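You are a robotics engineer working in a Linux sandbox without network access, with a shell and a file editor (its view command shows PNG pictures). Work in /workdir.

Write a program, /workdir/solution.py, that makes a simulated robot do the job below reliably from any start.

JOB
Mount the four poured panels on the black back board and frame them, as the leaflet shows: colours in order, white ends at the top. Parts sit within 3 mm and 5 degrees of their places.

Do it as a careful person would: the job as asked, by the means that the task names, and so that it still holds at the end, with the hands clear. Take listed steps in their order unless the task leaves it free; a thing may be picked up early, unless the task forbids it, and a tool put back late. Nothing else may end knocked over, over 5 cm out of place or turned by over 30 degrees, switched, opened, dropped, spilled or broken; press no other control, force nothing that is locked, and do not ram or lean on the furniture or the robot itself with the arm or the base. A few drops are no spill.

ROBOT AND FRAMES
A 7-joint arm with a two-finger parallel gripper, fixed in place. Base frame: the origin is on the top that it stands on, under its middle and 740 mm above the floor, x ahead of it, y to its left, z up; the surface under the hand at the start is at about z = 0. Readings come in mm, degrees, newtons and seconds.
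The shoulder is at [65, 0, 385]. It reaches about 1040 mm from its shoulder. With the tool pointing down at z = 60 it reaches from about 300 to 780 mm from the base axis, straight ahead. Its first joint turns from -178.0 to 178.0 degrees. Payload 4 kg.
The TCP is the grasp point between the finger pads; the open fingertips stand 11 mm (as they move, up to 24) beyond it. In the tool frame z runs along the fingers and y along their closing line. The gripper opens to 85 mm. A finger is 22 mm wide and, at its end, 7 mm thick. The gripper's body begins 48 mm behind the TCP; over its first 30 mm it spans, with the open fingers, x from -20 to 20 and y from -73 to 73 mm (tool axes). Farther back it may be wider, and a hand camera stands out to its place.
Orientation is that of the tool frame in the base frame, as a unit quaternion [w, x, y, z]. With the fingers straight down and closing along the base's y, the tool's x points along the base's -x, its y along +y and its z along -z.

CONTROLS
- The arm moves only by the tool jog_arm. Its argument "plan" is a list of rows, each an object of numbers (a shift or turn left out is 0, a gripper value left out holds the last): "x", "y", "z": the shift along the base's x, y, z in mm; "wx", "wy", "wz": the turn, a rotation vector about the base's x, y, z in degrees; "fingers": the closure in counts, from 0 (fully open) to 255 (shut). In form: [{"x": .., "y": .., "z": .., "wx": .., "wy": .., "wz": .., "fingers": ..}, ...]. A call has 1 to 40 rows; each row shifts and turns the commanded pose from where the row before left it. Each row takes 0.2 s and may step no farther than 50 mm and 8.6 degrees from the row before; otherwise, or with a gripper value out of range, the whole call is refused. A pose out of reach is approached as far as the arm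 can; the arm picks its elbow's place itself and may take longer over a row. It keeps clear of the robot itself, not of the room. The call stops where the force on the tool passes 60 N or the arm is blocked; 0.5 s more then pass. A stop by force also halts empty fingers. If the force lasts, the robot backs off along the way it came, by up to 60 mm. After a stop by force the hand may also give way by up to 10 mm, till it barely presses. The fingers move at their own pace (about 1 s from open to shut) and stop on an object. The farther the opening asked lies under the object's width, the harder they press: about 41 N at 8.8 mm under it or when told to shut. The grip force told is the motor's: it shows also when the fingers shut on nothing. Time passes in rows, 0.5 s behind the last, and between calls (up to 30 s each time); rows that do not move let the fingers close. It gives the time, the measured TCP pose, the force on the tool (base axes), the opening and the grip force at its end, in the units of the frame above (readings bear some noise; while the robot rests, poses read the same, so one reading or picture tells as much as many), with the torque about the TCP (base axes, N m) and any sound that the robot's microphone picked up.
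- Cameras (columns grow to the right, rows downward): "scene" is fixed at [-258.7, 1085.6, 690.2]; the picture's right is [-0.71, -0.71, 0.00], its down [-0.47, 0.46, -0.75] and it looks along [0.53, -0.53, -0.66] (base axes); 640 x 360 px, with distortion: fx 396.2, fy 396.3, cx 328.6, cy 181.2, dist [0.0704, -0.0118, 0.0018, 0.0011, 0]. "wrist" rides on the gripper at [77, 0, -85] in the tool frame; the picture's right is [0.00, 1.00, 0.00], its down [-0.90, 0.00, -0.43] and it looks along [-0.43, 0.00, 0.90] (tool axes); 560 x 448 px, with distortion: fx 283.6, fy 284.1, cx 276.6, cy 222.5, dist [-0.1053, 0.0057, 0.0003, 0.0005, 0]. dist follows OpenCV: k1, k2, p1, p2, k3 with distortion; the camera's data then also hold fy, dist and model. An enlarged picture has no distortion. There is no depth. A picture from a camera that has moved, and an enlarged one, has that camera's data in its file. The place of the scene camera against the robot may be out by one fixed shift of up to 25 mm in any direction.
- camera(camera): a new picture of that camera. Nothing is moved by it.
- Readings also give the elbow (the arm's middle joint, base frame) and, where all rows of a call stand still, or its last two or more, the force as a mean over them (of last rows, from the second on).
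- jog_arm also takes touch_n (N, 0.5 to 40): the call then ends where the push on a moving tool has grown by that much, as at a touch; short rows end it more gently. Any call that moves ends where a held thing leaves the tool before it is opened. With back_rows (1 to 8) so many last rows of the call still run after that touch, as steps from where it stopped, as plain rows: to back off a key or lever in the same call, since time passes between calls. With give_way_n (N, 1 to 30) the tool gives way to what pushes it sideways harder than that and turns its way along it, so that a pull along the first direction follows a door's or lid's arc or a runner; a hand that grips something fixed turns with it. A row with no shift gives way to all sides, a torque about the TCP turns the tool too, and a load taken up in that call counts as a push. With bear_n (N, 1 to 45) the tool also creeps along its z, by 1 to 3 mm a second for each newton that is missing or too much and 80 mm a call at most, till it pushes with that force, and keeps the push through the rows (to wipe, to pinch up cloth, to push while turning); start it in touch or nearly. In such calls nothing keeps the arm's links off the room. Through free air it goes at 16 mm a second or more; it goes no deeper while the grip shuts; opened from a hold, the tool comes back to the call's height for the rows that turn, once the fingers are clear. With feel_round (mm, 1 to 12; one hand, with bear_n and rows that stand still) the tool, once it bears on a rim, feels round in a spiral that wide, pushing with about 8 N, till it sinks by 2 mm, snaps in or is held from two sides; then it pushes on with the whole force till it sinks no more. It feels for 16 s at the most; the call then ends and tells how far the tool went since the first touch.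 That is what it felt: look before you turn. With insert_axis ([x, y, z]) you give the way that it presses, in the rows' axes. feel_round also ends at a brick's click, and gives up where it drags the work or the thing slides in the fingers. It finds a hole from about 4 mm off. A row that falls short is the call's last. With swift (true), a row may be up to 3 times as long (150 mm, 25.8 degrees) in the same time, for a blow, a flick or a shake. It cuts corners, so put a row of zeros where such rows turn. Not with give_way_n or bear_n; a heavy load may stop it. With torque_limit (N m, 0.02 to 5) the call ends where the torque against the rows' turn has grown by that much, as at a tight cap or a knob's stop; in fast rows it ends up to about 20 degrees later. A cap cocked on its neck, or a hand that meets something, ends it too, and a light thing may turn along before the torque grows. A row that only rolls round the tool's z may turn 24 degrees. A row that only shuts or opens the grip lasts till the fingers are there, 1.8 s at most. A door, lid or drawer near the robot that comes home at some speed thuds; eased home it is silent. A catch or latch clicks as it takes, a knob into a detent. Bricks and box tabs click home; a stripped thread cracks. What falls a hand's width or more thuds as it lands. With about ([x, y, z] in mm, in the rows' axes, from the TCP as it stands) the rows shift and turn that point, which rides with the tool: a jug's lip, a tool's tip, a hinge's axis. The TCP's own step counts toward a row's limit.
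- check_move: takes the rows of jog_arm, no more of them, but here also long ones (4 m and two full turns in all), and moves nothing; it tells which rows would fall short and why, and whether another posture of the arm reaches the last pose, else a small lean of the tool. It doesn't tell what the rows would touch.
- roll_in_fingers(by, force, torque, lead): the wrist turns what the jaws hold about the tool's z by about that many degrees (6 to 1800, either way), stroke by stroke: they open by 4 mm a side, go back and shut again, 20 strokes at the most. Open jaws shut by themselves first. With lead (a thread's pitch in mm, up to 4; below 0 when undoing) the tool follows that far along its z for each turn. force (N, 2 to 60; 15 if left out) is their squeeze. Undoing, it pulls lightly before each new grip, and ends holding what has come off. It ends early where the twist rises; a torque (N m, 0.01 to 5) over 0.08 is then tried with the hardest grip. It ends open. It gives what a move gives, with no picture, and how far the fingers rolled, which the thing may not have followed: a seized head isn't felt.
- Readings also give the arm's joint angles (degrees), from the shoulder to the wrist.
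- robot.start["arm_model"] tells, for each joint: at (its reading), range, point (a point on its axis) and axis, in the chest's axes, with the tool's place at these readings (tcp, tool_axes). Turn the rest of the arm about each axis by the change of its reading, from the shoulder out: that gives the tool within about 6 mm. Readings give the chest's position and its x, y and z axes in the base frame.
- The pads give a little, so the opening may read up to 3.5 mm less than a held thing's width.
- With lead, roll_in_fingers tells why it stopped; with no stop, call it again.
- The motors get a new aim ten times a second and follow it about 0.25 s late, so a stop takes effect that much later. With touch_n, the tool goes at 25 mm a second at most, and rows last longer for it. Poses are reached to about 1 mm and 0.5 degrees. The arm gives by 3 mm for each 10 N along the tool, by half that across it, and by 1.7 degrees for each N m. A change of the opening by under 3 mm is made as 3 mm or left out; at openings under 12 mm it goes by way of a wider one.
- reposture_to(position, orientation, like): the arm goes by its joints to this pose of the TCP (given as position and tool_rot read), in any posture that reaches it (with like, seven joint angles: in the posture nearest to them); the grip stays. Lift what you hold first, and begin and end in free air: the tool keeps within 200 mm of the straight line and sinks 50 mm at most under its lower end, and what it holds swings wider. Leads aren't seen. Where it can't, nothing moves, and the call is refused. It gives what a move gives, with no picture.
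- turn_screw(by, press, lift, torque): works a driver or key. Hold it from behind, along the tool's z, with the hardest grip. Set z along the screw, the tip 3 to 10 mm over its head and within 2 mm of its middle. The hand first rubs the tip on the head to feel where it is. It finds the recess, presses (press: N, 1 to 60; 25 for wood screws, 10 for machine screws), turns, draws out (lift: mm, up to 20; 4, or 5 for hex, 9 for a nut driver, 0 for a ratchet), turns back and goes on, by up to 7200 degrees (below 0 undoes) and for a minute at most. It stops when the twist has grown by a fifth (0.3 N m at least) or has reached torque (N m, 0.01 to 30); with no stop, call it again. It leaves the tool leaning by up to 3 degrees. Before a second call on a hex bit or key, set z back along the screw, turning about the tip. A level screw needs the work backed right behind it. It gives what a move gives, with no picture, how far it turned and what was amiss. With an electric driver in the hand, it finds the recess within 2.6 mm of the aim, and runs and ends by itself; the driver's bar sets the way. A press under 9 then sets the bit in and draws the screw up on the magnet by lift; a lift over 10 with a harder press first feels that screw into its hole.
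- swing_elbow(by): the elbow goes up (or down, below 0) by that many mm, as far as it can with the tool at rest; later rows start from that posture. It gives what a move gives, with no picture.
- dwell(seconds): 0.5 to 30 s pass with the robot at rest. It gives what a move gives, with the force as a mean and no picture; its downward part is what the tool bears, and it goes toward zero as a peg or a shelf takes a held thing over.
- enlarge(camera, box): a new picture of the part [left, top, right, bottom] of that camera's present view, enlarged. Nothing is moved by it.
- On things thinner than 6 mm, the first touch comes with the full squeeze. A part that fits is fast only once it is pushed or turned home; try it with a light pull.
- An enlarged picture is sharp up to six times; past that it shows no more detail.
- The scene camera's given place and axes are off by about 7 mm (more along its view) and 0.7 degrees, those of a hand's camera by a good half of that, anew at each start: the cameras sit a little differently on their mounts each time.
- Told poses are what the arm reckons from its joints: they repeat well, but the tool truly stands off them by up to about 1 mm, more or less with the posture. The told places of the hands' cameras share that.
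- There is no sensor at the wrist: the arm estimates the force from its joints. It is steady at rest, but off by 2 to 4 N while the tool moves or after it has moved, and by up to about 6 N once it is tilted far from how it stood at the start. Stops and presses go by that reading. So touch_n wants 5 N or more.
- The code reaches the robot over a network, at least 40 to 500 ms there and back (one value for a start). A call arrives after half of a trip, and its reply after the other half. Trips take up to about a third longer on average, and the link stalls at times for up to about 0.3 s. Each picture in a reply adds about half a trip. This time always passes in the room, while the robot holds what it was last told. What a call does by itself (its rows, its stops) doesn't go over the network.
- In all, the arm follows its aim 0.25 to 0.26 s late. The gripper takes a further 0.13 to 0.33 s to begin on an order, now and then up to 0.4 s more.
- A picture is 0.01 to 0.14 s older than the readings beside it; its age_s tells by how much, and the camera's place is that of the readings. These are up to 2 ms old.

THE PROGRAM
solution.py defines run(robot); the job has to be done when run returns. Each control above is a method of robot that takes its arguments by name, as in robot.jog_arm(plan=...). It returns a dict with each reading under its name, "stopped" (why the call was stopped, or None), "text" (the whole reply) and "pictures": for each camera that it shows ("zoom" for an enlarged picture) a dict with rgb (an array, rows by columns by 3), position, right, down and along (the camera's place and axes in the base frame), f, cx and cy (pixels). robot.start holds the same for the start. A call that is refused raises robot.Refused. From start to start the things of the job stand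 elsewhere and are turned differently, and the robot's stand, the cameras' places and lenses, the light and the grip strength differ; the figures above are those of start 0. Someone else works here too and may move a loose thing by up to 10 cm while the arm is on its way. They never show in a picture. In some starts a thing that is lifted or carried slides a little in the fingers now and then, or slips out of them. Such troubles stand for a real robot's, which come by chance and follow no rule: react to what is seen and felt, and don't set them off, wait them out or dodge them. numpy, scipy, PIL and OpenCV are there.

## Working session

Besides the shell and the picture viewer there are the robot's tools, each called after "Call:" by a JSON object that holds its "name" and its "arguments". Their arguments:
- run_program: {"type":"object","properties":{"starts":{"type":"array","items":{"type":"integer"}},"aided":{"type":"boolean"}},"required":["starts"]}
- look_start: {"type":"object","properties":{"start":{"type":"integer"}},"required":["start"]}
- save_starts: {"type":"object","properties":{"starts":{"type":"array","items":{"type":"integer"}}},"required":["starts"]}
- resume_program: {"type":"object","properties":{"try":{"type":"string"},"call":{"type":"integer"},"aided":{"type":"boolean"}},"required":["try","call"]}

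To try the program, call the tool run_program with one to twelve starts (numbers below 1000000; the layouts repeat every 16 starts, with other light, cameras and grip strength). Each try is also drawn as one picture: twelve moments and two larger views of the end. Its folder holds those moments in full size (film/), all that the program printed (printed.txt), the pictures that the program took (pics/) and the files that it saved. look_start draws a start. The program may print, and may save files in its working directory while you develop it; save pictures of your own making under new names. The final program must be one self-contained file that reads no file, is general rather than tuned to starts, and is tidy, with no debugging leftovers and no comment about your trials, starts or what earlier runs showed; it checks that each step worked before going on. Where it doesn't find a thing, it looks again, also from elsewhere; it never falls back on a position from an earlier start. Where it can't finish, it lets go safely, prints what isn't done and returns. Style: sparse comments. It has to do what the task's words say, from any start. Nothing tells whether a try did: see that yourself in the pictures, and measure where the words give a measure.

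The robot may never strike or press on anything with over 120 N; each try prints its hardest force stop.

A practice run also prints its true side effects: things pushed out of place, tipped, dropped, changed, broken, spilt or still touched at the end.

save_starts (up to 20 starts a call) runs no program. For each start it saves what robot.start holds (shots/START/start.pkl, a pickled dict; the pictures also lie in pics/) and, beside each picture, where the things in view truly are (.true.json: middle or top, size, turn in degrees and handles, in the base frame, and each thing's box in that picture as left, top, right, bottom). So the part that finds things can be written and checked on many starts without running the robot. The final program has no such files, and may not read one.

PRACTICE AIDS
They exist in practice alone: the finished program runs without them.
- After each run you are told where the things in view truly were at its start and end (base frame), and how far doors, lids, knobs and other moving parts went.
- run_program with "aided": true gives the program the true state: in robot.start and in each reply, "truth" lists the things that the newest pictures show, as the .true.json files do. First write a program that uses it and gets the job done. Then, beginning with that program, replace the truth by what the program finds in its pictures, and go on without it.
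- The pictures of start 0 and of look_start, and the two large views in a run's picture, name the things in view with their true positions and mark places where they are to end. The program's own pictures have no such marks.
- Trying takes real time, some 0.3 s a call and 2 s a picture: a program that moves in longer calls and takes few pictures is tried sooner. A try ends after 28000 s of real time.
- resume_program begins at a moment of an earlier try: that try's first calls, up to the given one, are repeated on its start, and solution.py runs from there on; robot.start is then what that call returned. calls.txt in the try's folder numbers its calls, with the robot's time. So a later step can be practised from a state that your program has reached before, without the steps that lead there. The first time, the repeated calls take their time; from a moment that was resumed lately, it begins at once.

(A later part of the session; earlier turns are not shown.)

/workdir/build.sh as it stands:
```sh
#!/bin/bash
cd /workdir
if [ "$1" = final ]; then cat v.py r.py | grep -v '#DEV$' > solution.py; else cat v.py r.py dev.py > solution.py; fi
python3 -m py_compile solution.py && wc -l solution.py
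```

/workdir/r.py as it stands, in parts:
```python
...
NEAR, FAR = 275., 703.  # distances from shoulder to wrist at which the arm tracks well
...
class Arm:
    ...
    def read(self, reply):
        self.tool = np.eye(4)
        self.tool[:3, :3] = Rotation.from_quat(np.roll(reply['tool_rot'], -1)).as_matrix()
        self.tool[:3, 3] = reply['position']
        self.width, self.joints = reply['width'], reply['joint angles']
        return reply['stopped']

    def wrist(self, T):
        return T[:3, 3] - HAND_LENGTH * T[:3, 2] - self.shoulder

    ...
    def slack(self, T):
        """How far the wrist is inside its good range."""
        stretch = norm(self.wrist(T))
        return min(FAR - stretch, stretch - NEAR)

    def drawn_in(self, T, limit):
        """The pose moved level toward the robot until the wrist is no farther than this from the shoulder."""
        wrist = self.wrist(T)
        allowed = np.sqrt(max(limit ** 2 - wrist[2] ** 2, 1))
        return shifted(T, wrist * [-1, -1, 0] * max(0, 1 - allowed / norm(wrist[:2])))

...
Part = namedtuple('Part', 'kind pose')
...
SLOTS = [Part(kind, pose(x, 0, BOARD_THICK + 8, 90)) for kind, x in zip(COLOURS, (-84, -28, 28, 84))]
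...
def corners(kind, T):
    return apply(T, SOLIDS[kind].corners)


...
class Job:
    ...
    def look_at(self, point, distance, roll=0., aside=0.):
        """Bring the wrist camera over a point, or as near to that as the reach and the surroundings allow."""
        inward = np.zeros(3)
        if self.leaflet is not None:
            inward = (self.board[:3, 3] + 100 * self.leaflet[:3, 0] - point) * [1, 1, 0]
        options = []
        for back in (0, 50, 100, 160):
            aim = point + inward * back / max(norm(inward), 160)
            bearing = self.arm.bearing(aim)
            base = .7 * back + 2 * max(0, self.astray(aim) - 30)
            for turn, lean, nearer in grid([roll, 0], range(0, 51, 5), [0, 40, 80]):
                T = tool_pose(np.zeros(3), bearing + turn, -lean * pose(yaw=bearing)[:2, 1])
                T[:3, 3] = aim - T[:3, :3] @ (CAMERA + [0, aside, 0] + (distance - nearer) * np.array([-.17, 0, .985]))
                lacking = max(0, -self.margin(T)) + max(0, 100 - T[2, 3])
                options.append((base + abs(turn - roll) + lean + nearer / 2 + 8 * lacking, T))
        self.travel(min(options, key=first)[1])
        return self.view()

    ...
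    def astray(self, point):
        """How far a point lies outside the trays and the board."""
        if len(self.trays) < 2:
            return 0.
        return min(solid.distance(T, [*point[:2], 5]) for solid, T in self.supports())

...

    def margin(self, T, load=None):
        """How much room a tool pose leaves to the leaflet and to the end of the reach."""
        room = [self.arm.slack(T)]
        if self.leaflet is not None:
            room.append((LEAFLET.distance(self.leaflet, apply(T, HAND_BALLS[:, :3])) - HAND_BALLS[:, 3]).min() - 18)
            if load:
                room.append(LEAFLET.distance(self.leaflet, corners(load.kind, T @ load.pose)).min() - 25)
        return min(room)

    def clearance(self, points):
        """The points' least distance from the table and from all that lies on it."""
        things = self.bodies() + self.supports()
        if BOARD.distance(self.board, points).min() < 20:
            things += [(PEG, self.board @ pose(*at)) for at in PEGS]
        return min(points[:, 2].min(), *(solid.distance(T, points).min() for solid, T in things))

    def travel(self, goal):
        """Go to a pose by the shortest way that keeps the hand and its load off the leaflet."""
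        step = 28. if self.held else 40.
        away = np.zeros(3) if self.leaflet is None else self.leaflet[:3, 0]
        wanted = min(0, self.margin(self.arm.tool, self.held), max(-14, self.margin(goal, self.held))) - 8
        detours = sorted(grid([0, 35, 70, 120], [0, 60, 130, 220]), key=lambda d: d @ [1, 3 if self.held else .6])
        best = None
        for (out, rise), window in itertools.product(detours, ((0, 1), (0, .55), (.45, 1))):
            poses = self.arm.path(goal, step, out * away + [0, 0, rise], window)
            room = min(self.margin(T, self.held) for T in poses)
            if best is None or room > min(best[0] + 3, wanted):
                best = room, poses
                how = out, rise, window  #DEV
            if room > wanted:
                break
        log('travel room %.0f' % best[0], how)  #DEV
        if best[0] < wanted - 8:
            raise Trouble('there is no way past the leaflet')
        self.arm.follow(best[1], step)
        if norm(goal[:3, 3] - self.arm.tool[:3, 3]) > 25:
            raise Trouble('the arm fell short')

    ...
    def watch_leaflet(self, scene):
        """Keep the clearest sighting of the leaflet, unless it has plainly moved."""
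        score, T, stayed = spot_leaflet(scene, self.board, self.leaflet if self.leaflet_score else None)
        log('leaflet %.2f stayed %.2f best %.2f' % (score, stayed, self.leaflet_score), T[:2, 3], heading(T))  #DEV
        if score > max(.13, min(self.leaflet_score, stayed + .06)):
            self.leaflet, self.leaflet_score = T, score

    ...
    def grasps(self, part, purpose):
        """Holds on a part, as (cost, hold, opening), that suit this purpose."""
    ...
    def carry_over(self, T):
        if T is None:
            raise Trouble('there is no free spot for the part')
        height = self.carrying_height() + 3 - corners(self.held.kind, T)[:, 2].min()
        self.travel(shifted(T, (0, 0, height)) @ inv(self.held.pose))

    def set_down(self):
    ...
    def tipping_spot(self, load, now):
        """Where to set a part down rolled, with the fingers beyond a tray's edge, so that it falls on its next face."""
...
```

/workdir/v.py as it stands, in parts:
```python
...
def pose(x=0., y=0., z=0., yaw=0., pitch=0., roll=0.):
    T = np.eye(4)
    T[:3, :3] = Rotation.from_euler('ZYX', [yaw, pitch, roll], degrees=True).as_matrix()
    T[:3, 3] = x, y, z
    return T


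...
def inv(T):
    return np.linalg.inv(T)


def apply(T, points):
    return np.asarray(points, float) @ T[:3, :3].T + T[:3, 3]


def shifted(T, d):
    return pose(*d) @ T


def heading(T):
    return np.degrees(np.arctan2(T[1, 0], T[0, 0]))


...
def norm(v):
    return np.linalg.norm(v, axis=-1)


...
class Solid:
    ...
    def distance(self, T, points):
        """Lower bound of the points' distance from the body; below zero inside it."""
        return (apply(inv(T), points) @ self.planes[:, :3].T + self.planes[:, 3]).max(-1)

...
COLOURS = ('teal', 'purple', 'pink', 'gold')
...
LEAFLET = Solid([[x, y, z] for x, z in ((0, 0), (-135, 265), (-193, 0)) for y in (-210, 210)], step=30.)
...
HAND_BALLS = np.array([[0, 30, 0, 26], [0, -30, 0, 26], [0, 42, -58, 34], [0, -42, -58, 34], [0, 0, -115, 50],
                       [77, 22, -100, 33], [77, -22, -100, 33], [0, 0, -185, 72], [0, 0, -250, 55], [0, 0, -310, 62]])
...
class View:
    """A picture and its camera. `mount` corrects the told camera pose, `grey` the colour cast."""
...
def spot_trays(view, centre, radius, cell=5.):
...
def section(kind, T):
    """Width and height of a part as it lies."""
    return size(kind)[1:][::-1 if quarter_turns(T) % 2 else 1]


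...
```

Call:
{"name": "run_program", "arguments": {"starts": [15,7,10,3]}}

```text
start 15: the program ran to its end; ended at 215 s after 163 calls; force stops 0; side effects: none; picture: runs/014_start15/film.png
truly, at the start (base frame, mm): black back board middle [395.0, 277.0, 10.0], turned 179.0 degrees; long oak rail middle [400.0, -76.0, 20.0], turned 180.0 degrees; long oak rail middle [400.0, 32.0, 20.0], turned 180.0 degrees; short oak rail middle [400.0, -22.0, 20.0], turned 0.0 degrees; short oak rail middle [363.0, 111.0, 20.0], turned 19.0 degrees; teal poured panel middle [309.0, 602.0, 17.0], turned -84.0 degrees; purple poured panel middle [540.0, 529.0, 17.0], turned -4.0 degrees; pink poured panel middle [468.0, 652.0, 17.0], turned 83.0 degrees; gold poured panel middle [298.0, 478.0, 17.0], turned -91.0 degrees; panel board middle [394.0, 561.0, 5.0], turned 96.0 degrees; rail board middle [400.0, 5.0, 5.0], turned 90.0 degrees; picture leaflet middle [104.0, 379.0, 133.0], turned 90.0 degrees
truly, at the end (base frame, mm): black back board middle [395.0, 277.0, 10.0], turned 179.0 degrees; long oak rail middle [395.0, 190.0, 22.0], turned -1.0 degrees; long oak rail middle [535.0, 30.0, 17.0], turned 2.0 degrees; short oak rail middle [522.0, 275.0, 22.0], turned 89.0 degrees; short oak rail middle [534.0, 112.0, 17.0], turned 0.0 degrees; teal poured panel middle [309.0, 602.0, 17.0], turned -84.0 degrees; purple poured panel middle [540.0, 529.0, 17.0], turned -4.0 degrees; pink poured panel middle [468.0, 652.0, 17.0], turned 83.0 degrees; gold poured panel middle [298.0, 478.0, 17.0], turned -91.0 degrees; rail board middle [400.0, 5.0, 5.0], turned 90.0 degrees; picture leaflet middle [104.0, 379.0, 133.0], turned 90.0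 degrees; panel board middle [394.0, 561.0, 5.0], turned 96.0 degrees
Not mounted: teal panel, purple panel, pink panel, gold panel, long rail, short rail

start 7: the program ran to its end; ended at 92 s after 58 calls; force stops 0; side effects: none; picture: runs/014_start7/film.png
truly, at the start (base frame, mm): black back board middle [310.0, 470.0, 10.0], turned 180.0 degrees; long oak rail middle [671.0, 493.0, 20.0], turned -91.0 degrees; long oak rail middle [563.0, 496.0, 20.0], turned -91.0 degrees; short oak rail middle [621.0, 532.0, 20.0], turned -102.0 degrees; short oak rail middle [509.0, 497.0, 20.0], turned -91.0 degrees; teal poured panel middle [-73.0, 408.0, 17.0], turned -3.0 degrees; purple poured panel middle [94.0, 570.0, 17.0], turned -117.0 degrees; pink poured panel middle [-89.0, 568.0, 17.0], turned -22.0 degrees; gold poured panel middle [75.0, 420.0, 17.0], turned 180.0 degrees; panel board middle [25.0, 500.0, 5.0], turned 180.0 degrees; picture leaflet middle [432.0, 207.0, 133.0], turned 177.0 degrees
truly, at the end (base frame, mm): black back board middle [310.0, 470.0, 10.0], turned 180.0 degrees; long oak rail middle [671.0, 493.0, 20.0], turned -91.0 degrees; long oak rail middle [562.0, 528.0, 20.0], turned 88.0 degrees; short oak rail middle [621.0, 532.0, 20.0], turned -102.0 degrees; short oak rail middle [509.0, 497.0, 20.0], turned -91.0 degrees; teal poured panel middle [-73.0, 408.0, 17.0], turned -3.0 degrees; purple poured panel middle [94.0, 570.0, 17.0], turned -117.0 degrees; pink poured panel middle [-89.0, 568.0, 17.0], turned -22.0 degrees; gold poured panel middle [75.0, 420.0, 17.0], turned 180.0 degrees; rail board middle [590.0, 495.0, 5.0], turned 179.0 degrees; picture leaflet middle [432.0, 207.0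, 133.0], turned 177.0 degrees
Stopped: there is no way past the leaflet
Not mounted: teal panel, purple panel, pink panel, gold panel, long rail, long rail, short rail, short rail

start 10: the program ran to its end; ended at 249 s after 149 calls; force stops 0; side effects: none; picture: runs/014_start10/film.png
truly, at the start (base frame, mm): black back board middle [504.0, 290.0, 10.0], turned 159.0 degrees; long oak rail middle [543.0, -76.0, 20.0], turned -167.0 degrees; long oak rail middle [480.0, 39.0, 20.0], turned -179.0 degrees; short oak rail middle [493.0, -15.0, 20.0], turned 1.0 degrees; short oak rail middle [479.0, 93.0, 20.0], turned -179.0 degrees; teal poured panel middle [420.0, 625.0, 17.0], turned -90.0 degrees; purple poured panel middle [631.0, 506.0, 17.0], turned 3.0 degrees; pink poured panel middle [581.0, 660.0, 17.0], turned 125.0 degrees; gold poured panel middle [420.0, 525.0, 17.0], turned 90.0 degrees; rail board middle [480.0, 12.0, 5.0], turned 91.0 degrees
truly, at the end (base frame, mm): black back board middle [504.0, 290.0, 10.0], turned 159.0 degrees; long oak rail middle [474.0, 208.0, 22.0], turned -21.0 degrees; long oak rail middle [616.0, 40.0, 17.0], turned 2.0 degrees; short oak rail middle [623.0, 245.0, 22.0], turned 69.0 degrees; short oak rail middle [519.0, 96.0, 17.0], turned -179.0 degrees; teal poured panel middle [420.0, 625.0, 17.0], turned -90.0 degrees; purple poured panel middle [631.0, 506.0, 17.0], turned 3.0 degrees; pink poured panel middle [581.0, 660.0, 17.0], turned 125.0 degrees; gold poured panel middle [420.0, 525.0, 17.0], turned 90.0 degrees; rail board middle [480.0, 12.0, 5.0], turned 91.0 degrees; picture leaflet middle [205.0, 398.0, 133.0], turned 88.0 degrees; panel board middle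 [500.0, 575.0, 5.0], turned 90.0 degrees
Not mounted: teal panel, purple panel, pink panel, gold panel, long rail, short rail

start 3: the program ran to its end; ended at 287 s after 183 calls; force stops 0; side effects: none; picture: runs/014_start3/film.png
truly, at the start (base frame, mm): black back board middle [405.0, 350.0, 10.0], turned 166.0 degrees; long oak rail middle [398.0, -15.0, 20.0], turned 177.0 degrees; long oak rail middle [383.0, 86.0, 20.0], turned 178.0 degrees; short oak rail middle [381.0, 32.0, 20.0], turned -2.0 degrees; short oak rail middle [389.0, 162.0, 20.0], turned 159.0 degrees; teal poured panel middle [320.0, 675.0, 17.0], turned -90.0 degrees; purple poured panel middle [480.0, 575.0, 17.0], turned 90.0 degrees; pink poured panel middle [520.0, 711.0, 17.0], turned 32.0 degrees; gold poured panel middle [320.0, 575.0, 17.0], turned 90.0 degrees; rail board middle [382.0, 59.0, 5.0], turned 88.0 degrees; picture leaflet middle [95.0, 371.0, 133.0], turned 90.0 degrees; panel board middle [400.0, 625.0, 5.0], turned 90.0 degrees
truly, at the end (base frame, mm): black back board middle [408.0, 350.0, 10.0], turned 166.0 degrees; long oak rail middle [387.0, 265.0, 22.0], turned -14.0 degrees; long oak rail middle [520.0, 77.0, 17.0], turned 3.0 degrees; short oak rail middle [439.0, -1.0, 17.0], turned -167.0 degrees; short oak rail middle [531.0, 320.0, 22.0], turned 77.0 degrees; teal poured panel middle [320.0, 675.0, 17.0], turned -90.0 degrees; purple poured panel middle [480.0, 575.0, 17.0], turned 90.0 degrees; pink poured panel middle [520.0, 711.0, 17.0], turned 32.0 degrees; gold poured panel middle [320.0, 575.0, 17.0], turned 90.0 degrees; rail board middle [382.0, 59.0, 5.0], turned 88.0 degrees; picture leaflet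 middle [95.0, 371.0, 133.0], turned 90.0 degrees; panel board middle [400.0, 625.0, 5.0], turned 90.0 degrees
Not mounted: teal panel, purple panel, pink panel, gold panel, long rail, short rail
```

```bash
cd /workdir; sed -n '/===== TIP/,$p' runs/014_start7/log.txt | cut -c1-220 | head -90
```

```text
===== TIP long
travel room 36 (0.00, 0.00, (0, 1))
   #22 jog 14  t 33.10 [533.9, 467.9, 266.5] F [-0.8, -0.4, 0.1] w 85.10 0.00 J [52, 52, 20, 50, -16, 74, 8] Ez 637  
   #23 camera wrist
stock ((long, 0.52, [670. 494.  20.]), (long, 0.69, [562. 497.  20.]), (long, 0.43, [670. 459.  20.]), (long, 0.35, [625. 555.  20.]), (long, 0.69, [562. 497.  20.]), (short, 0.64, [620. 533.  20.]), (short, 0.69, [508. 
   #24 enlarge (168, 42, 365, 242)
find long grade 0.69 [562.09 496.11  20.  ] yaw 88.7 slope 0.0
holes ()
holes (-0.01)
travel room -14 (0.00, 0.00, (0, 1))
   #25 jog 19  t 41.50 [561.1, 455.5, 131.4] F [-0.4, -2.9, -0.1] w 85.10 0.00 J [53, 76, 44, 27, -35, 89, -126] Ez 477  
   #26 jog 1  t 43.30 [561.0, 455.7, 131.5] F [-0.4, -3.1, -0.3] w 31.20 0.10 J [53, 76, 44, 27, -35, 89, -126] Ez 477  
   #27 camera wrist
hover [ 0.21 -0.37  0.81  0.   -0.03 -0.11] share 0.78
   #28 jog 4  t 44.80 [561.1, 455.5, 71.7] F [-0.8, -0.3, -0.9] w 31.20 0.00 J [53, 81, 43, 27, -35, 84, -127] Ez 443  
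   #29 camera wrist
hover [-0.07 -0.19  0.73  0.   -0.04 -0.12] share 0.76
   #30 jog 6 {'touch_n': 8} t 46.80 [561.4, 455.7, 47.2] F [-1.1, -0.5, 1.3] w 31.20 0.20 J [53, 83, 42, 27, -35, 82, -127] Ez 428  
at grasp [-0.33 -0.1  -0.48  0.24  0.5  -0.23]
   #31 camera wrist
hover [-0.06 -0.45  0.62  0.   -0.04 -0.16] share 0.71
   #32 jog 1  t 48.30 [561.6, 455.8, 47.5] F [-1.2, -0.3, 1.8] w 16.00 41.40 J [53, 83, 42, 27, -35, 82, -127] Ez 429  
   #33 jog 5  t 49.90 [561.6, 455.7, 79.5] F [-0.3, -0.8, -3.8] w 16.00 42.10 J [54, 81, 45, 27, -36, 85, -126] Ez 446  
   #34 camera wrist
hold 0.82 steady [ 0.03  0.91 -0.08 -0.   -0.01 -0.2 ] from first [ 0.03  0.91 -0.08 -0.   -0.01 -0.2 ]
spot cost 4 [572.16 636.41  21.78] -91.29 bend 46 roll 25 wrist [299.94 626.74 211.15]
travel room -101 (0.00, 0.00, (0, 1))
TROUBLE there is no way past the leaflet
   #35 jog 1  t 51.00 [561.5, 455.9, 79.5] F [-0.2, -0.7, -3.7] w 16.00 41.20 J [54, 81, 45, 27, -36, 85, -126] Ez 446  
   #36 jog 2  t 51.90 [561.4, 455.7, 80.5] F [-0.4, -1.0, -2.7] w 16.00 42.30 J [54, 80, 45, 27, -36, 85, -126] Ez 447  
spot cost 27 [548.56 477.15  20.  ] -91.29 bend 52 roll 45 wrist [547.35 461.37 351.37]
travel room -10 (0.00, 0.00, (0, 1))
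   #37 jog 24  t 57.50 [547.5, 517.3, 82.0] F [1.0, -1.8, -1.2] w 16.00 41.70 J [44, 69, 1, 48, -10, 56, 50] Ez 532  
   #38 camera wrist
hold 0.79 steady [-0.26 -1.92  0.01  0.    0.01  0.  ] from first [-0.23 -1.01 -0.06  0.   -0.   -0.2 ]
   #39 jog 3  t 59.30 [547.9, 517.8, 66.4] F [0.7, -1.6, 0.5] w 16.00 41.70 J [44, 70, 1, 47, -10, 54, 50] Ez 523  
   #40 jog 17 {'touch_n': 6} t 62.80 [547.9, 517.8, 47.7] F [1.0, 0.1, -0.3] w 16.00 42.10 J [43, 72, 1, 47, -10, 53, 50] Ez 510 stopped in row 15: the force on the tool changed by as much as was asked; the commanded po 
   #41 jog 1  t 64.00 [547.7, 517.6, 47.4] F [1.8, -0.3, -2.0] w 30.00 0.00 J [43, 72, 1, 48, -10, 53, 51] Ez 510  
   #42 jog 3  t 65.10 [547.6, 517.5, 109.8] F [-0.2, -3.2, -0.3] w 30.00 0.10 J [43, 67, 1, 48, -9, 58, 49] Ez 548  
   #43 jog 1  t 66.70 [547.7, 517.5, 109.9] F [-0.1, -3.2, -0.4] w 84.70 0.10 J [43, 67, 1, 48, -9, 58, 49] Ez 548  
travel room 12 (0.00, 0.00, (0, 1))
   #44 jog 8  t 69.10 [532.1, 464.4, 271.1] F [0.1, -0.6, -1.8] w 84.70 0.10 J [48, 56, 14, 40, -11, 83, 5] Ez 615  
   #45 camera wrist
stock ((long, 0.44, [670. 477.  20.]), (long, 0.71, [546. 479.  20.]), (long, 0.35, [669. 434.  19.]), (long, 0.52, [670. 494.  20.]), (long, 0.33, [508. 481.  20.]), (short, 0.44, [620. 532.  20.]), (short, 0.55, [670. 
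   #46 enlarge (176, 30, 370, 232)
find long grade 0.77 [545.64 477.97  19.6 ] yaw -91.3 slope 0.1
holes ()
holes (0.00)
spot cost 5 [572.15 635.92  21.78] -91.29 bend 47 roll 25 wrist [300.88 629.03 211.57]
travel room 18 (0.00, 0.00, (0, 1))
   #47 jog 8  t 75.20 [545.9, 518.7, 130.5] F [0.5, -0.9, -1.5] w 84.70 0.20 J [44, 65, 1, 48, -10, 59, 49] Ez 559  
   #48 jog 1  t 76.70 [545.9, 518.7, 130.6] F [0.4, -0.9, -1.4] w 31.20 0.10 J [44, 65, 1, 48, -10, 59, 49] Ez 559  
   #49 camera wrist
hover [-0.11  0.13  0.38  0.   -0.02 -0.06] share 0.79
   #50 jog 4  t 78.20 [546.4, 519.2, 70.1] F [1.4, -1.1, -1.3] w 31.20 0.00 J [44, 70, 1, 48, -10, 54, 50] Ez 526  
   #51 camera wrist
hover [ 4.99 -2.23  0.31  0.   -0.02  0.04] share 0.20
TROUBLE the part has been moved
   #52 jog 3  t 79.60 [546.3, 518.8, 110.9] F [-0.9, -0.4, -0.5] w 31.20 0.10 J [44, 66, 1, 48, -9, 57, 49] Ez 550  
   #53 jog 1  t 81.30 [546.2, 518.7, 110.9] F [2.1, -1.1, -0.9] w 84.70 0.10 J [44, 67, 1, 48, -9, 58, 49] Ez 549  
travel room 39 (0.00, 0.00, (0, 1))
   #54 jog 8  t 83.70 [519.8, 451.7, 301.8] F [-0.7, 0.0, -0.8] w 84.70 0.00 J [51, 47, 16, 54, -12, 74, 6] Ez 668  
   #55 camera wrist
stock ((long, 0.63, [673. 491.  11.]), (long, 0.82, [561. 530.  20.]), (long, 0.43, [622. 545.  20.]), (long, 0.62, [561. 565.  11.]), (long, 0.55, [672. 455.  11.]), (short, 0.47, [620. 533.  20.]), (short, 0.50, [562. 
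tray [ 0.24  0.01 -0.54 -0.   -0.01  0.  ] 0.84
travel room 15 (0.00, 0.00, (0, 1))
   #56 jog 3  t 90.20 [531.6, 500.1, 266.9] F [1.2, 1.0, -1.8] w 84.70 0.10 J [51, 56, 15, 41, -13, 78, 5] Ez 616  
   #57 camera wrist
stock ((long, 0.72, [671. 494.  20.]), (long, 0.73, [561. 530.  20.]), (long, 0.30, [622. 540.  20.]), (long, 0.32, [508. 481.  20.]), (long, 0.72, [671. 494.  20.]), (short, 0.67, [620. 533.  20.]), (short, 0.74, [508. 
   #58 enlarge (184, 25, 371, 237)
find long grade 0.78 [561.53 529.12  20.77] yaw -91.5 slope 0.0
holes ()
holes (0.01)
travel room -38 (0.00, 0.00, (0, 1))
TROUBLE there is no way past the leaflet
cpu 25.62
```

```bash
cd /workdir; sed -n '/===== TIP long/,/===== long/p' runs/014_start15/log.txt | cut -c1-200; grep -h '^hover\|^TROUBLE\|^holes' runs/014_start{10,3}/log.txt
```

```text
===== TIP long
travel room 54 (0.00, 0.00, (0, 1))
   #22 jog 15  t 33.80 [380.3, 30.6, 270.0] F [0.0, 0.3, -1.0] w 85.30 0.10 J [22, 12, 21, 121, -6, 46, 8] Ez 795  
   #23 camera wrist
stock ((long, 0.80, [400. -75.  20.]), (long, 0.73, [400.  33.  20.]), (long, 0.30, [410. -21.  20.]), (long, 0.38, [374. 116.  20.]), (long, 0.50, [423. -75.  20.]), (short, 0.71, [401. -21.  20.]), 
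   #24 enlarge (244, 0, 308, 260)
find long grade 0.78 [399.75  32.55  19.98] yaw -0.0 slope 0.0
holes ()
holes (-0.00)
spot cost 4 [534.44  25.9   21.78] -179.99 bend 77 roll -30 wrist [579.4  299.54 213.38]
travel room 26 (0.00, 0.00, (0, 1))
   #25 jog 23  t 42.50 [354.7, 33.2, 129.0] F [0.4, 0.2, -0.1] w 85.30 0.10 J [-5, 32, -15, 134, 31, 16, 142] Ez 739  
   #26 jog 1  t 44.30 [354.6, 33.1, 128.9] F [0.3, 0.2, -0.2] w 31.60 0.00 J [-5, 32, -15, 134, 31, 16, 142] Ez 739  
   #27 camera wrist
hover [-0.12  0.06  0.49  0.   -0.02 -0.03] share 0.80
   #28 jog 4  t 45.70 [354.6, 32.6, 70.2] F [0.8, -1.4, 0.4] w 31.60 0.00 J [5, 42, -1, 135, 36, 2, 137] Ez 693  
   #29 camera wrist
hover [-0.42 -0.    0.47  0.   -0.02 -0.02] share 0.71
   #30 jog 7 {'touch_n': 8} t 47.80 [354.3, 32.8, 44.7] F [0.0, -0.4, 1.0] w 31.60 0.00 J [8, 47, 3, 135, 36, -3, 136] Ez 668  
at grasp [ 0.02  0.21  0.29  0.11 -0.21  0.06]
   #31 camera wrist
hover [-0.2   0.24  0.27  0.   -0.02  0.02] share 0.71
   #32 jog 1  t 49.20 [354.3, 32.7, 44.8] F [0.7, -0.2, 0.6] w 15.90 25.80 J [7, 47, 2, 135, 37, -3, 136] Ez 667  
   #33 jog 5  t 50.80 [354.6, 33.2, 77.4] F [0.5, -0.7, -2.2] w 15.90 25.80 J [2, 41, -4, 135, 37, 4, 136] Ez 700  
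   #34 camera wrist
hold 0.79 SLID 0.69 [-0.92  0.77  2.26  0.01 -2.79 -0.16] from first [-0.92  0.77  2.26  0.01 -2.79 -0.16]
spot cost 4 [536.27  25.9   21.78] -179.99 bend 74 roll -29 wrist [562.99 299.53 212.43]
travel room 33 (0.00, 0.00, (0, 1))
   #35 jog 24  t 56.70 [580.4, 25.8, 79.2] F [0.6, 0.4, -0.6] w 15.90 26.10 J [19, 53, 27, 95, -37, 37, 28] Ez 632  
travel room 102 (0.00, 0.00, (0, 1))
   #36 jog 9  t 59.10 [579.1, 47.6, 70.4] F [-0.6, 0.0, 0.4] w 15.90 25.90 J [58, 87, 60, 72, -15, 63, -18] Ez 397  
   #37 camera wrist
hold 0.81 SLID 0.66 [ 1.79 -0.86  5.42  0.01 -1.39  0.13] from first [ 1.79 -0.86  5.42  0.01 -1.39  0.13]
   #38 jog 5  t 60.70 [579.4, 46.4, 40.2] F [-1.0, 0.5, 1.6] w 15.90 26.10 J [57, 90, 59, 70, -15, 63, -20] Ez 375  
   #39 jog 6 {'touch_n': 6} t 62.50 [579.4, 46.4, 36.1] F [-0.1, 0.8, 3.3] w 15.90 25.50 J [56, 91, 58, 69, -15, 63, -20] Ez 372 stopped in row 6: the force on the tool changed by as much as was asked
   #40 jog 1  t 63.70 [579.4, 46.3, 36.0] F [-0.5, 0.7, 2.1] w 24.40 0.20 J [56, 91, 58, 69, -15, 63, -20] Ez 372  
   #41 jog 12  t 66.60 [577.4, 86.2, 35.6] F [-0.5, 0.1, -0.1] w 24.10 0.10 J [57, 91, 58, 63, -15, 69, -22] Ez 369  
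   #42 jog 4  t 68.00 [577.3, 86.4, 110.1] F [-0.6, 0.2, 0.5] w 24.10 0.10 J [59, 84, 61, 68, -13, 70, -18] Ez 421  
===== long
holes ()
holes (-0.02)
hover [ 0.43 -0.07  0.36  0.   -0.02 -0.04] share 0.78
hover [ 0.21 -0.01  0.37  0.   -0.01  0.01] share 0.70
hover [ 0.19  0.22  0.28  0.   -0.01  0.04] share 0.69
holes ()
holes (0.00)
hover [ 0.55 -0.29  0.37  0.    0.01 -0.04] share 0.80
hover [ 0.61 -0.56  0.56  0.    0.01 -0.04] share 0.68
hover [ 0.71 -0.8   0.77  0.    0.   -0.05] share 0.70
holes ()
holes (-0.00)
hover [ 0.59  0.14  0.2  -0.01  0.   -0.05] share 0.79
hover [ 0.35  0.03  0.3  -0.01 -0.01 -0.1 ] share 0.80
hover [ 0.3  -0.39  0.29 -0.01 -0.01 -0.1 ] share 0.81
holes ()
holes (0.01)
hover [ 0.08  0.04  0.41 -0.   -0.04 -0.01] share 0.78
hover [-0.01  0.36  0.57 -0.    0.16 -0.04] share 0.78
hover [ 0.4  -0.1   0.65 -0.    0.17 -0.02] share 0.76
holes ()
holes (-0.00)
hover [-0.42 -0.51  0.14 -0.   -0.   -0.05] share 0.76
hover [-0.63 -0.2   0.36 -0.   -0.   -0.08] share 0.77
hover [-0.88  0.28  0.41 -0.   -0.   -0.14] share 0.68
holes ()
holes (0.00)
hover [ 0.05 -2.5  -0.22  0.    0.01 -0.23] share 0.81
hover [ 0.65 -3.23 -0.45 -0.    0.01 -0.17] share 0.71
hover [ 0.69 -3.51 -0.69 -0.    0.01 -0.17] share 0.69
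holes ()
holes (-0.00)
hover [ 0.9  -0.11  0.18  0.    0.01 -0.05] share 0.82
hover [ 0.89 -0.2   0.07 -0.    0.01 -0.1 ] share 0.81
hover [ 1.21 -0.32  0.17 -0.    0.01 -0.12] share 0.81
holes ()
holes (-0.00)
hover [ 1.77  1.96 -0.5   0.   -0.02 -0.29] share 0.81
hover [ 1.71  2.73 -0.66 -0.01 -0.03 -0.25] share 0.78
hover [ 1.9   3.3  -0.76 -0.02 -0.03 -0.21] share 0.80
holes (-0.01)
holes ()
hover [-0.58 -0.02 -0.12  0.   -0.21 -0.01] share 0.80
hover [-0.61 -0.19  0.17  0.   -0.11 -0.05] share 0.83
hover [-0.91 -1.28  0.15  0.   -0.09 -0.05] share 0.83
holes (0.44)
holes (-0.04)
hover [ 0.25  0.06 -0.02  0.   -0.03 -0.01] share 0.80
hover [ 0.22  0.01  0.13  0.   -0.09 -0.04] share 0.81
hover [ 0.3  -1.03  0.46  0.   -0.11 -0.05] share 0.81
holes ()
holes (-0.00)
hover [-0.04 -1.63  0.15 -0.   -0.01 -0.25] share 0.79
hover [ 0.6  -2.32 -0.03 -0.   -0.02 -0.22] share 0.79
hover [ 0.46 -2.28 -0.38 -0.   -0.02 -0.2 ] share 0.75
```

```bash
cd /workdir; sed -n '/holes (0.44)/,$p' runs/014_start3/log.txt | cut -c1-200 | head -70;  grep -n -B14 'holes (0.44)' runs/014_start3/log.txt | cut -c1-200
```

```text
holes (0.44)
holes (-0.04)
   #129 camera scene
leaflet 0.32 stayed 0.32 best 0.32 [178.82 365.19] 0.00
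grasp bring nearer (0.00, 0.00, 0.00, 0.00, 0.00, 2.50) opening 37.00 cost 1 slack 88 roll 14 margin 88
travel room 67 (0.00, 0.00, (0, 1))
   #130 jog 6  t 215.40 [420.6, -1.0, 121.1] F [0.2, -1.4, -1.8] w 85.30 0.00 J [8, 36, 11, 123, -18, 22, 32] Ez 723  
   #131 jog 1  t 216.90 [420.3, -0.7, 121.1] F [0.5, -1.4, -1.5] w 36.80 0.00 J [8, 36, 11, 123, -18, 22, 32] Ez 723  
   #132 camera wrist
hover [ 0.25  0.06 -0.02  0.   -0.03 -0.01] share 0.80
   #133 jog 4  t 218.80 [420.9, -0.5, 61.5] F [-0.4, 0.2, -1.0] w 36.80 0.10 J [4, 45, 6, 123, -21, 12, 34] Ez 678  
   #134 camera wrist
hover [ 0.22  0.01  0.13  0.   -0.09 -0.04] share 0.81
   #135 jog 7 {'touch_n': 8} t 221.30 [421.2, -0.3, 36.6] F [0.7, -0.9, -0.4] w 36.80 0.00 J [2, 49, 3, 123, -21, 7, 34] Ez 658  
at grasp [ 0.21 -0.15 -0.39 -0.18  0.61 -0.04]
   #136 camera wrist
hover [ 0.3  -1.03  0.46  0.   -0.11 -0.05] share 0.81
   #137 jog 1  t 223.20 [421.2, -0.3, 36.7] F [0.7, -1.2, -0.3] w 22.00 39.90 J [2, 49, 3, 123, -21, 7, 34] Ez 658  
   #138 jog 6  t 225.10 [421.4, -0.6, 78.6] F [0.1, 0.7, -0.9] w 22.00 39.60 J [4, 42, 6, 124, -20, 13, 33] Ez 693  
   #139 camera wrist
hold 0.85 steady [-0.36 -0.58  0.04  0.    0.67 -0.04] from first [-0.36 -0.58  0.04  0.    0.67 -0.04]
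spot cost 19 [439.79  -1.45  16.9 ] 13.49 bend 9 roll 13 wrist [436.76  -2.11 347.42]
travel room 102 (0.00, 0.00, (0, 1))
   #140 jog 2  t 227.00 [439.7, -1.2, 81.0] F [1.6, 0.0, -0.1] w 22.00 39.70 J [6, 43, 9, 120, -22, 17, 34] Ez 691  
   #141 camera wrist
hold 0.82 steady [ 0.35  0.4  -0.03 -0.   -0.02  0.03] from first [-0.   -0.18 -0.    0.    0.65 -0.01]
   #142 jog 5  t 229.10 [439.9, -0.8, 43.0] F [1.2, -0.3, -1.2] w 22.00 39.70 J [4, 48, 5, 120, -23, 11, 35] Ez 661  
   #143 jog 10 {'touch_n': 6} t 231.20 [440.6, -1.2, 36.7] F [0.7, 0.3, -2.5] w 22.00 40.10 J [3, 49, 5, 120, -23, 10, 35] Ez 654 stopped in row 7: the force on the tool changed by as much as was aske
   #144 jog 1  t 232.50 [440.5, -1.1, 36.7] F [0.8, 0.1, -2.0] w 36.00 0.00 J [3, 49, 5, 120, -23, 10, 35] Ez 654  
   #145 jog 4  t 234.00 [440.0, -0.8, 110.0] F [0.2, -0.6, -3.3] w 36.00 0.10 J [8, 39, 11, 120, -20, 21, 32] Ez 711  
   #146 jog 1  t 235.80 [440.0, -0.8, 109.6] F [0.3, -0.4, -2.2] w 84.80 0.00 J [7, 39, 11, 120, -20, 22, 32] Ez 710  
travel room 83 (0.00, 0.00, (0, 1))
   #147 jog 6  t 237.70 [362.6, 149.7, 211.6] F [-0.2, -1.3, -2.6] w 84.80 0.10 J [40, 21, 17, 123, -10, 36, 11] Ez 775  
   #148 camera wrist
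stock ((long, 0.30, [501.  93.  65.]), (long, 0.26, [392. 161.  20.]), (long, 0.32, [405.  -6.  22.]), (short, 0.70, [389. 162.  20.]), (short, 0.39, [495. 101.  78.]), (short, 0.45, [439.   1.  20.])
   #149 enlarge (186, 55, 361, 217)
find short grade 0.73 [388.94 162.07  19.99] yaw -21.1 slope 0.0
holes ()
holes (-0.00)
   #150 camera scene
leaflet 0.32 stayed 0.32 best 0.32 [178.82 365.19] 0.00
grasp mount (180.00, 0.00, 0.00, 0.00, 0.00, 3.00) opening 30.80 cost 7 slack 94 roll 133 margin 94
travel room 87 (0.00, 0.00, (0, 1))
   #151 jog 18  t 245.80 [390.5, 161.6, 121.5] F [0.5, -0.2, -1.9] w 84.80 0.00 J [13, 38, -16, 121, 25, 24, 108] Ez 717  
   #152 jog 1  t 247.50 [390.4, 161.5, 121.3] F [0.3, -0.2, -1.8] w 31.60 0.10 J [13, 38, -16, 121, 25, 24, 108] Ez 716  
   #153 camera wrist
hover [-0.04 -1.63  0.15 -0.   -0.01 -0.25] share 0.79
   #154 jog 4  t 249.40 [388.1, 159.9, 61.4] F [0.1, -1.1, -1.1] w 31.60 0.00 J [19, 46, -9, 122, 30, 13, 103] Ez 676  
   #155 camera wrist
hover [ 0.6  -2.32 -0.03 -0.   -0.02 -0.22] share 0.79
   #156 jog 6 {'touch_n': 8} t 251.70 [388.6, 160.1, 36.7] F [0.1, -0.2, -1.1] w 31.60 0.00 J [21, 50, -6, 122, 31, 9, 102] Ez 656  
at grasp [ 0.21  0.34 -0.19 -0.06 -0.11 -0.41]
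   #157 camera wrist
hover [ 0.46 -2.28 -0.38 -0.   -0.02 -0.2 ] share 0.75
   #158 jog 1  t 253.60 [388.5, 160.0, 36.7] F [0.3, -0.1, -1.0] w 16.00 40.00 J [21, 50, -6, 122, 31, 9, 102] Ez 656  
   #159 jog 6  t 255.50 [388.8, 161.0, 77.3] F [-0.8, -0.4, -1.4] w 16.00 40.60 J [17, 44, -11, 122, 30, 16, 104] Ez 687  
   #160 camera wrist
hold 0.80 SLID 0.72 [-0.59 -1.37  2.04 -0.   -7.18 -0.07] from first [-0.59 -1.37  2.04 -0.   -7.18 -0.07]
travel room 111 (0.00, 0.00, (0, 1))
   #161 jog 13  t 259.20 [550.3, 312.9, 74.5] F [0.2, -0.7, -0.5] w 16.00 40.30 J [28, 56, -1, 83, -6, 35, 51] Ez 620  
   #162 camera wrist
hold 0.84 steady [-0.06  1.81  0.11 -0.    0.   -0.05] from first [-0.06  1.81  0.11 -0.    0.   -0.05]
fit_board [-0.3   2.12  0.01  0.1  -0.06 -0.11] share 0.95
   #163 jog 2  t 260.70 [530.2, 316.5, 75.1] F [-0.3, -2.4, -1.1] w 16.00 40.20 J [30, 54, -1, 86, -6, 34, 50] Ez 627  
   #164 jog 7 {'touch_n': 8} t 263.00 [529.3, 317.2, 52.0] F [-1.5, -0.2, 5.4] w 16.00 40.10 J [31, 57, 0, 86, -9, 32, 52] Ez 612  
   #165 camera wrist
hold 0.87 steady [ 0.21 -0.87 -0.06  0.    0.   -0.07] from first [ 0.14  0.94  0.05 -0.    0.   -0.12]
fit_board [ 0.16  0.    0.07  0.12 -0.06  0.03] share 0.97
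miss [-0.7  -0.03 -2.47 -0.43 -0.11 -2.99]
   #166 jog 2  t 265.30 [527.9, 316.6, 46.4] F [-1.4, -0.4, -1.8] w 16.00 39.80 J [30, 57, 0, 87, -9, 30, 52] Ez 610  
233-travel room 82 (0.00, 0.00, (0, 1))
234-   #120 jog 4  t 202.80 [392.1, 0.5, 207.5] F [0.0, -1.5, -1.7] w 85.30 0.00 J [18, 22, 24, 124, -16, 36, 17] Ez 773  
235-   #121 camera wrist
236-stock ((long, 0.28, [415.  -4.  20.]), (long, 0.34, [389. 163.  20.]), (long, 0.50, [426. 148.  20.]), (long, 0.31, [359. -18.  20.]), (long, 0.37, [344. 180.  20.]), (short, 0.83, [389. 163.  20.
237-   #122 enlarge (223, 20, 318, 246)
238-find short grade 0.69 [420.77  -0.43  17.27] yaw 13.7 slope 90.0
239-travel room 91 (0.00, 0.00, (0, 1))
240-   #123 jog 5  t 208.20 [424.5, -154.6, 187.9] F [1.5, 0.5, -1.5] w 85.30 0.10 J [-9, 30, 19, 114, -16, 37, 52] Ez 746  
241-   #124 camera wrist
242-   #125 enlarge (71, 24, 148, 246)
243-travel room 62 (0.00, 0.00, (0, 1))
244-   #126 jog 9  t 211.40 [353.6, 137.4, 188.6] F [0.4, -1.1, -0.5] w 85.30 0.00 J [41, 24, 20, 127, -16, 31, 5] Ez 768  
245-   #127 camera wrist
246-   #128 enlarge (393, 29, 476, 247)
247:holes (0.44)
```

View /workdir/runs/014_start3/film.png

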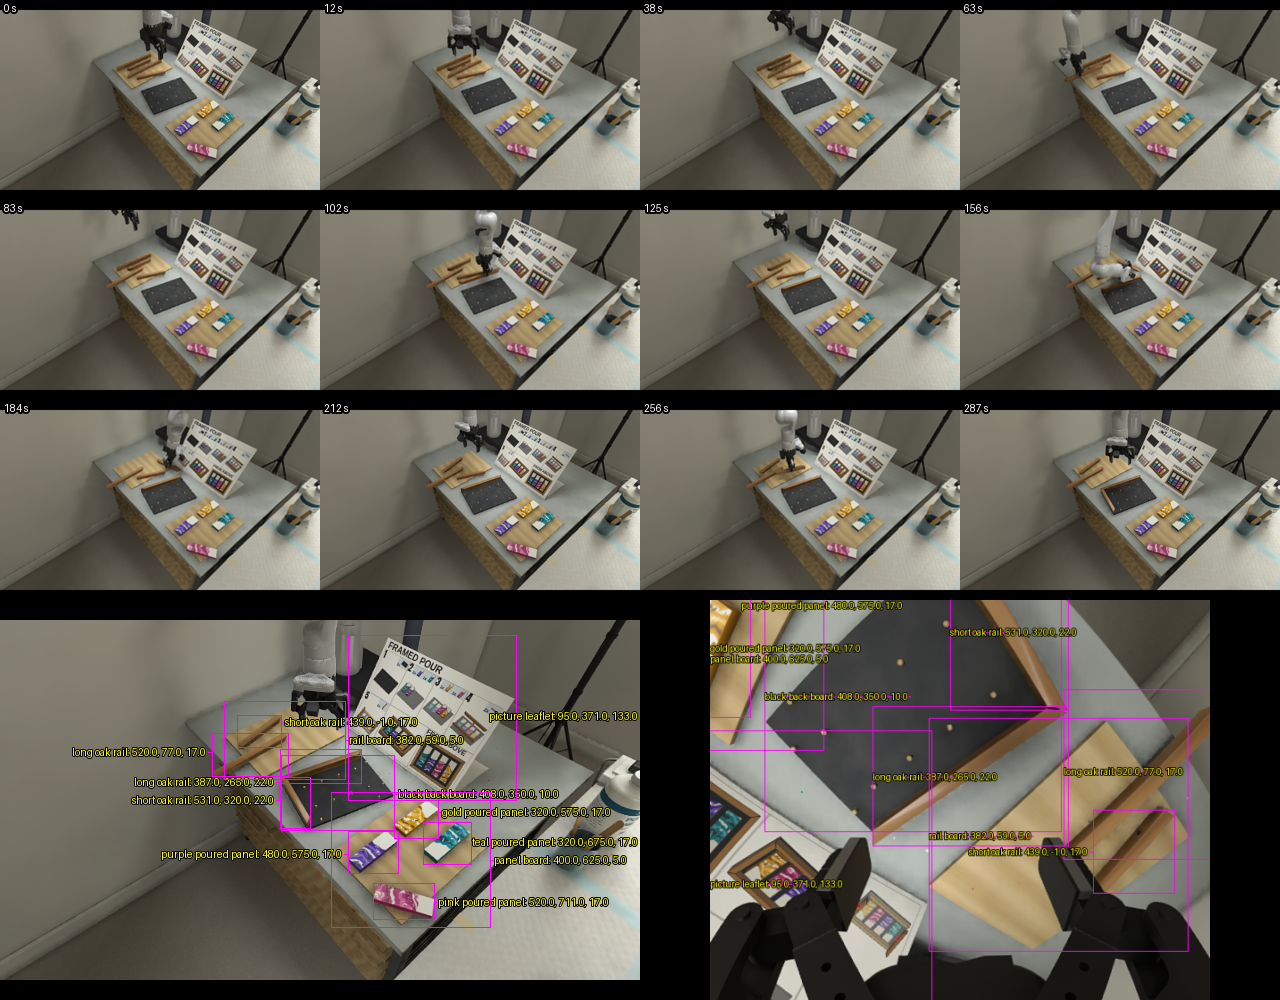

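```bash
cd /workdir; sed -n '/#165 camera/,$p' runs/014_start3/log.txt | cut -c1-170 | head -30; ls shots | tr '\n' ' '; ls shots/0 shots/0/pics; python3 -c "
import json,glob
d=json.load(open(glob.glob('shots/0/pics/*scene*.true.json')[0])); print(str(d)[:900])"
```

```text
   #165 camera wrist
hold 0.87 steady [ 0.21 -0.87 -0.06  0.    0.   -0.07] from first [ 0.14  0.94  0.05 -0.    0.   -0.12]
fit_board [ 0.16  0.    0.07  0.12 -0.06  0.03] share 0.97
miss [-0.7  -0.03 -2.47 -0.43 -0.11 -2.99]
   #166 jog 2  t 265.30 [527.9, 316.6, 46.4] F [-1.4, -0.4, -1.8] w 16.00 39.80 J [30, 57, 0, 87, -9, 30, 52] Ez 610  
   #167 camera wrist
hold 0.88 steady [-0.08  0.57 -0.03 -0.    0.    0.33] from first [ 0.07  1.52  0.03 -0.    0.01  0.2 ]
fit_board [-0.34  0.12  0.07  0.12 -0.05  0.03] share 0.96
miss [0.59 0.18 2.6  0.13 0.29 3.18]
   #168 jog 2  t 266.90 [530.3, 316.0, 50.3] F [-0.9, -0.1, -0.3] w 16.00 39.70 J [31, 57, 0, 86, -9, 30, 52] Ez 611  
   #169 camera wrist
hold 0.87 steady [ 0.11 -0.68  0.01  0.   -0.   -0.12] from first [ 0.18  0.83  0.04 -0.    0.01  0.08]
fit_board [-1.59  0.09 -0.02  0.12 -0.06  0.27] share 0.97
miss [ 0.02  1.02 -1.28  0.5   0.9  -0.96]
   #170 jog 2  t 268.50 [530.0, 317.5, 48.7] F [0.5, -0.7, -1.8] w 16.00 39.90 J [31, 57, 0, 86, -8, 32, 51] Ez 610  
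   #171 camera wrist
hold 0.88 steady [ 0.15  0.15  0.   -0.   -0.    0.04] from first [ 0.33  0.99  0.04 -0.    0.01  0.13]
fit_board [-0.   -0.19  0.1   0.12 -0.06  0.08] share 0.96
miss [0.45 0.26 0.92 0.97 0.13 0.32]
   #172 jog 2  t 270.00 [530.8, 318.0, 49.7] F [-1.6, -0.1, -1.7] w 16.00 39.40 J [31, 57, 0, 86, -8, 31, 52] Ez 611  
   #173 camera wrist
hold 0.87 steady [ 0.26  0.02 -0.   -0.    0.   -0.05] from first [ 0.58  1.    0.04 -0.    0.01  0.07]
fit_board [-0.25 -0.14  0.09  0.12 -0.05  0.08] share 0.97
miss [ 0.18  0.04 -0.45  0.24  0.02 -0.33]
   #174 jog 13 {'touch_n': 6} t 272.70 [530.7, 317.9, 42.9] F [0.2, -1.4, -1.5] w 16.00 39.80 J [30, 58, 0, 86, -8, 30, 52] Ez 606 stopped in row 8: the force on the tool
push 6 height 6.1
   #175 jog 8 {'touch_n': 9} t 275.20 [531.0, 318.0, 38.3] F [0.2, -1.5, 0.2] w 16.00 40.10 J [31, 58, 0, 85, -8, 30, 52] Ez 602 stopped in row 8: the force on the tool c
push 9 height 1.5
   #176 jog 1  t 277.60 [530.3, 319.0, 38.1] F [1.2, -1.2, -0.5] w 22.00 0.00 J [31, 58, 0, 85, -8, 30, 52] Ez 602  
   #177 jog 4  t 279.10 [530.1, 318.5, 110.1] F [1.4, -1.0, -0.9] w 22.00 0.00 J [31, 51, 0, 86, -7, 38, 50] Ez 648  
0 1 10 11 12 13 14 15 2 3 4 5 6 7 8 9 shots/0:
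pics
start.pkl

shots/0/pics:
000_scene.json
000_scene.png
000_scene.true.json
000_wrist.json
000_wrist.png
000_wrist.true.json
{'time_s': 0.0, 'things': [{'name': 'black back board', 'centre': [287.0, 504.0, 10.0], 'size': [270.0, 190.0, 20.0], 'yaw': -82.0, 'tilt': 0, 'foot_top_z': [0.0, 20.0], 'box': [283, 142, 400, 224]}, {'name': 'long oak rail', 'centre': [664.0, 516.0, 20.0], 'size': [268.0, 16.0, 22.0], 'yaw': -79.0, 'tilt': 0, 'foot_top_z': [9.0, 31.0], 'box': [224, 101, 283, 146]}, {'name': 'long oak rail', 'centre': [558.0, 495.0, 20.0], 'size': [268.0, 16.0, 22.0], 'yaw': -79.0, 'tilt': 0, 'foot_top_z': [9.0, 31.0], 'box': [251, 111, 309, 159]}, {'name': 'short oak rail', 'centre': [611.0, 506.0, 20.0], 'size': [188.0, 16.0, 22.0], 'yaw': 101.0, 'tilt': 0, 'foot_top_z': [9.0, 31.0], 'box': [243, 110, 285, 144]}, {'name': 'short oak rail', 'centre': [482.0, 507.0, 20.0], 'size': [188.0, 16.0, 22.0], 'yaw': -61.0, 'tilt': 0, 'foot_top_z': [9.0, 31.0], 'box': [282, 125, 307, 167]}, {'name': 'teal poured 
```

```bash
cd /workdir; python3 - <<'E'
r=open('r.py').read()
def rep(s,a,b):
    assert s.count(a)==1,(s.count(a),a)
    return s.replace(a,b)
r=rep(r,'''            base = .7 * back + 2 * max(0, self.astray(aim) - 30)
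''','')
r=rep(r,'''                lacking = max(0, -self.margin(T)) + max(0, 100 - T[2, 3])
                options.append((base + abs(turn - roll) + lean + nearer / 2 + 8 * lacking, T))
''','''                lacking = max(0, -self.margin(T)) + max(0, 100 - T[2, 3]) + max(0, self.astray(T[:3, 3]) - 30) / 3
                options.append((.7 * back + abs(turn - roll) + lean + nearer / 2 + 8 * lacking, T))
''')
a=r.index("    def margin(self, T, load=None):"); b=r.index("    def clearance(")
r=r[:a]+'''    def room(self, T, load=None):
        """How much room a tool pose leaves to the leaflet and to the robot itself."""
        room = [norm(self.arm.wrist(T)) - NEAR]
        if self.leaflet is not None:
            room.append((LEAFLET.distance(self.leaflet, apply(T, HAND_BALLS[:, :3])) - HAND_BALLS[:, 3]).min() - 18)
            if load:
                room.append(LEAFLET.distance(self.leaflet, corners(load.kind, T @ load.pose)).min() - 25)
        return min(room)

    def margin(self, T, load=None):
        return min(self.room(T, load), self.arm.slack(T))

'''+r[b:]
r=rep(r,"min(0, self.margin(self.arm.tool, self.held), max(-14, self.margin(goal, self.held))) - 8","min(0, self.room(self.arm.tool, self.held), max(-14, self.room(goal, self.held))) - 8")
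r=rep(r,"room = min(self.margin(T, self.held) for T in poses)","room = min(self.room(T, self.held) for T in poses)")
r=rep(r,'''        self.travel(shifted(T, (0, 0, height)) @ inv(self.held.pose))
''','''        self.travel(self.arm.drawn_in(shifted(T, (0, 0, height)) @ inv(self.held.pose), FAR + 5))
''')
open('r.py','w').write(r)
E
./build.sh; cat > lay.py <<'E'
from h import *
import h,json,glob,pickle,time
def layout(n):
    start=pickle.load(open(f'shots/{n}/start.pkl','rb'))
    th={}
    for f in glob.glob(f'shots/{n}/pics/*.true.json'):
        for t in json.load(open(f))['things']: th[(t['name'],*t['centre'])]=t
    class R: pass
    R.start=start; j=Job(R)
    for t in th.values():
        x,y,z=t['centre']; yaw=t['yaw']; nm=t['name']
        if nm=='black back board': j.board=pose(x,y,0,yaw)
        elif nm in('panel board','rail board'): j.trays.append(pose(x,y,0,yaw+(90 if t['size'][0]<t['size'][1] else 0)))
        elif 'poured' in nm: j.loose.append(Part(nm.split()[0],pose(x,y,z,yaw+90)))
        elif 'oak rail' in nm: j.loose.append(Part(nm.split()[0],pose(x,y,z,yaw+180)))
        elif 'leaflet' in nm: j.leaflet=pose(x,y,0,yaw-90)@pose(85)
    scene=View(start['pictures']['scene'])
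    if j.leaflet is None: j.watch_leaflet(scene)
    if len(j.trays)<2: j.trays=spot_trays(scene,j.board[:2,3],560)
    ahead=j.board[:2,3]-scene.eye[:2]; ahead=ahead/norm(ahead)-j.leaflet[:2,0]
    if j.board[:2,1]@ahead<0: j.board=j.board@pose(yaw=180)
    return j
E
cat > t.py <<'E'
from lay import *
null=open('/dev/null','w')
for n in range(16):
    h._LOG=null
    j=layout(n); allp=list(j.loose); out=[]
    for kind,turns in (('long',1),('long',3),('short',1),('pink',1),('pink',3)):
        part=[p for p in allp if p.kind==kind][0]
        if kind=='pink': j.mounted=SLOTS[:2]; j.loose=[p for p in allp if p.kind not in('teal','purple','pink')]
        elif kind=='long': j.mounted=SLOTS[:4]; j.loose=[p for p in allp if p.kind not in COLOURS and p is not part]
        else: j.mounted=SLOTS[:6]; j.loose=[p for p in allp if p.kind=='short' and p is not part]
        T=pose(*part.pose[:2,3],9+section(kind,pose(roll=90))[1]/2,heading(part.pose),0,90*turns)
        res=[]
        for cost,hold,op in j.grasps(Part(kind,T),'turn over'):
            if j.why[2]==0:
                import io; s=io.StringIO(); h._LOG=s
                U=j.tipping_spot(Part(kind,inv(hold)),T)
                res.append('--' if U is None else s.getvalue().split()[2])
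        out.append('/'.join(res).ljust(7))
    print(n,len(allp),*out)
E
python3 t.py
```

```text
1579 solution.pyTraceback (most recent call last):
  File "/workdir/t.py", line 5, in <module>
    j=layout(n); allp=list(j.loose); out=[]
  File "/workdir/lay.py", line 11, in layout
    x,y,z=t['centre']; yaw=t['yaw']; nm=t['name']
                           ~^^^^^^^
KeyError: 'yaw'
```

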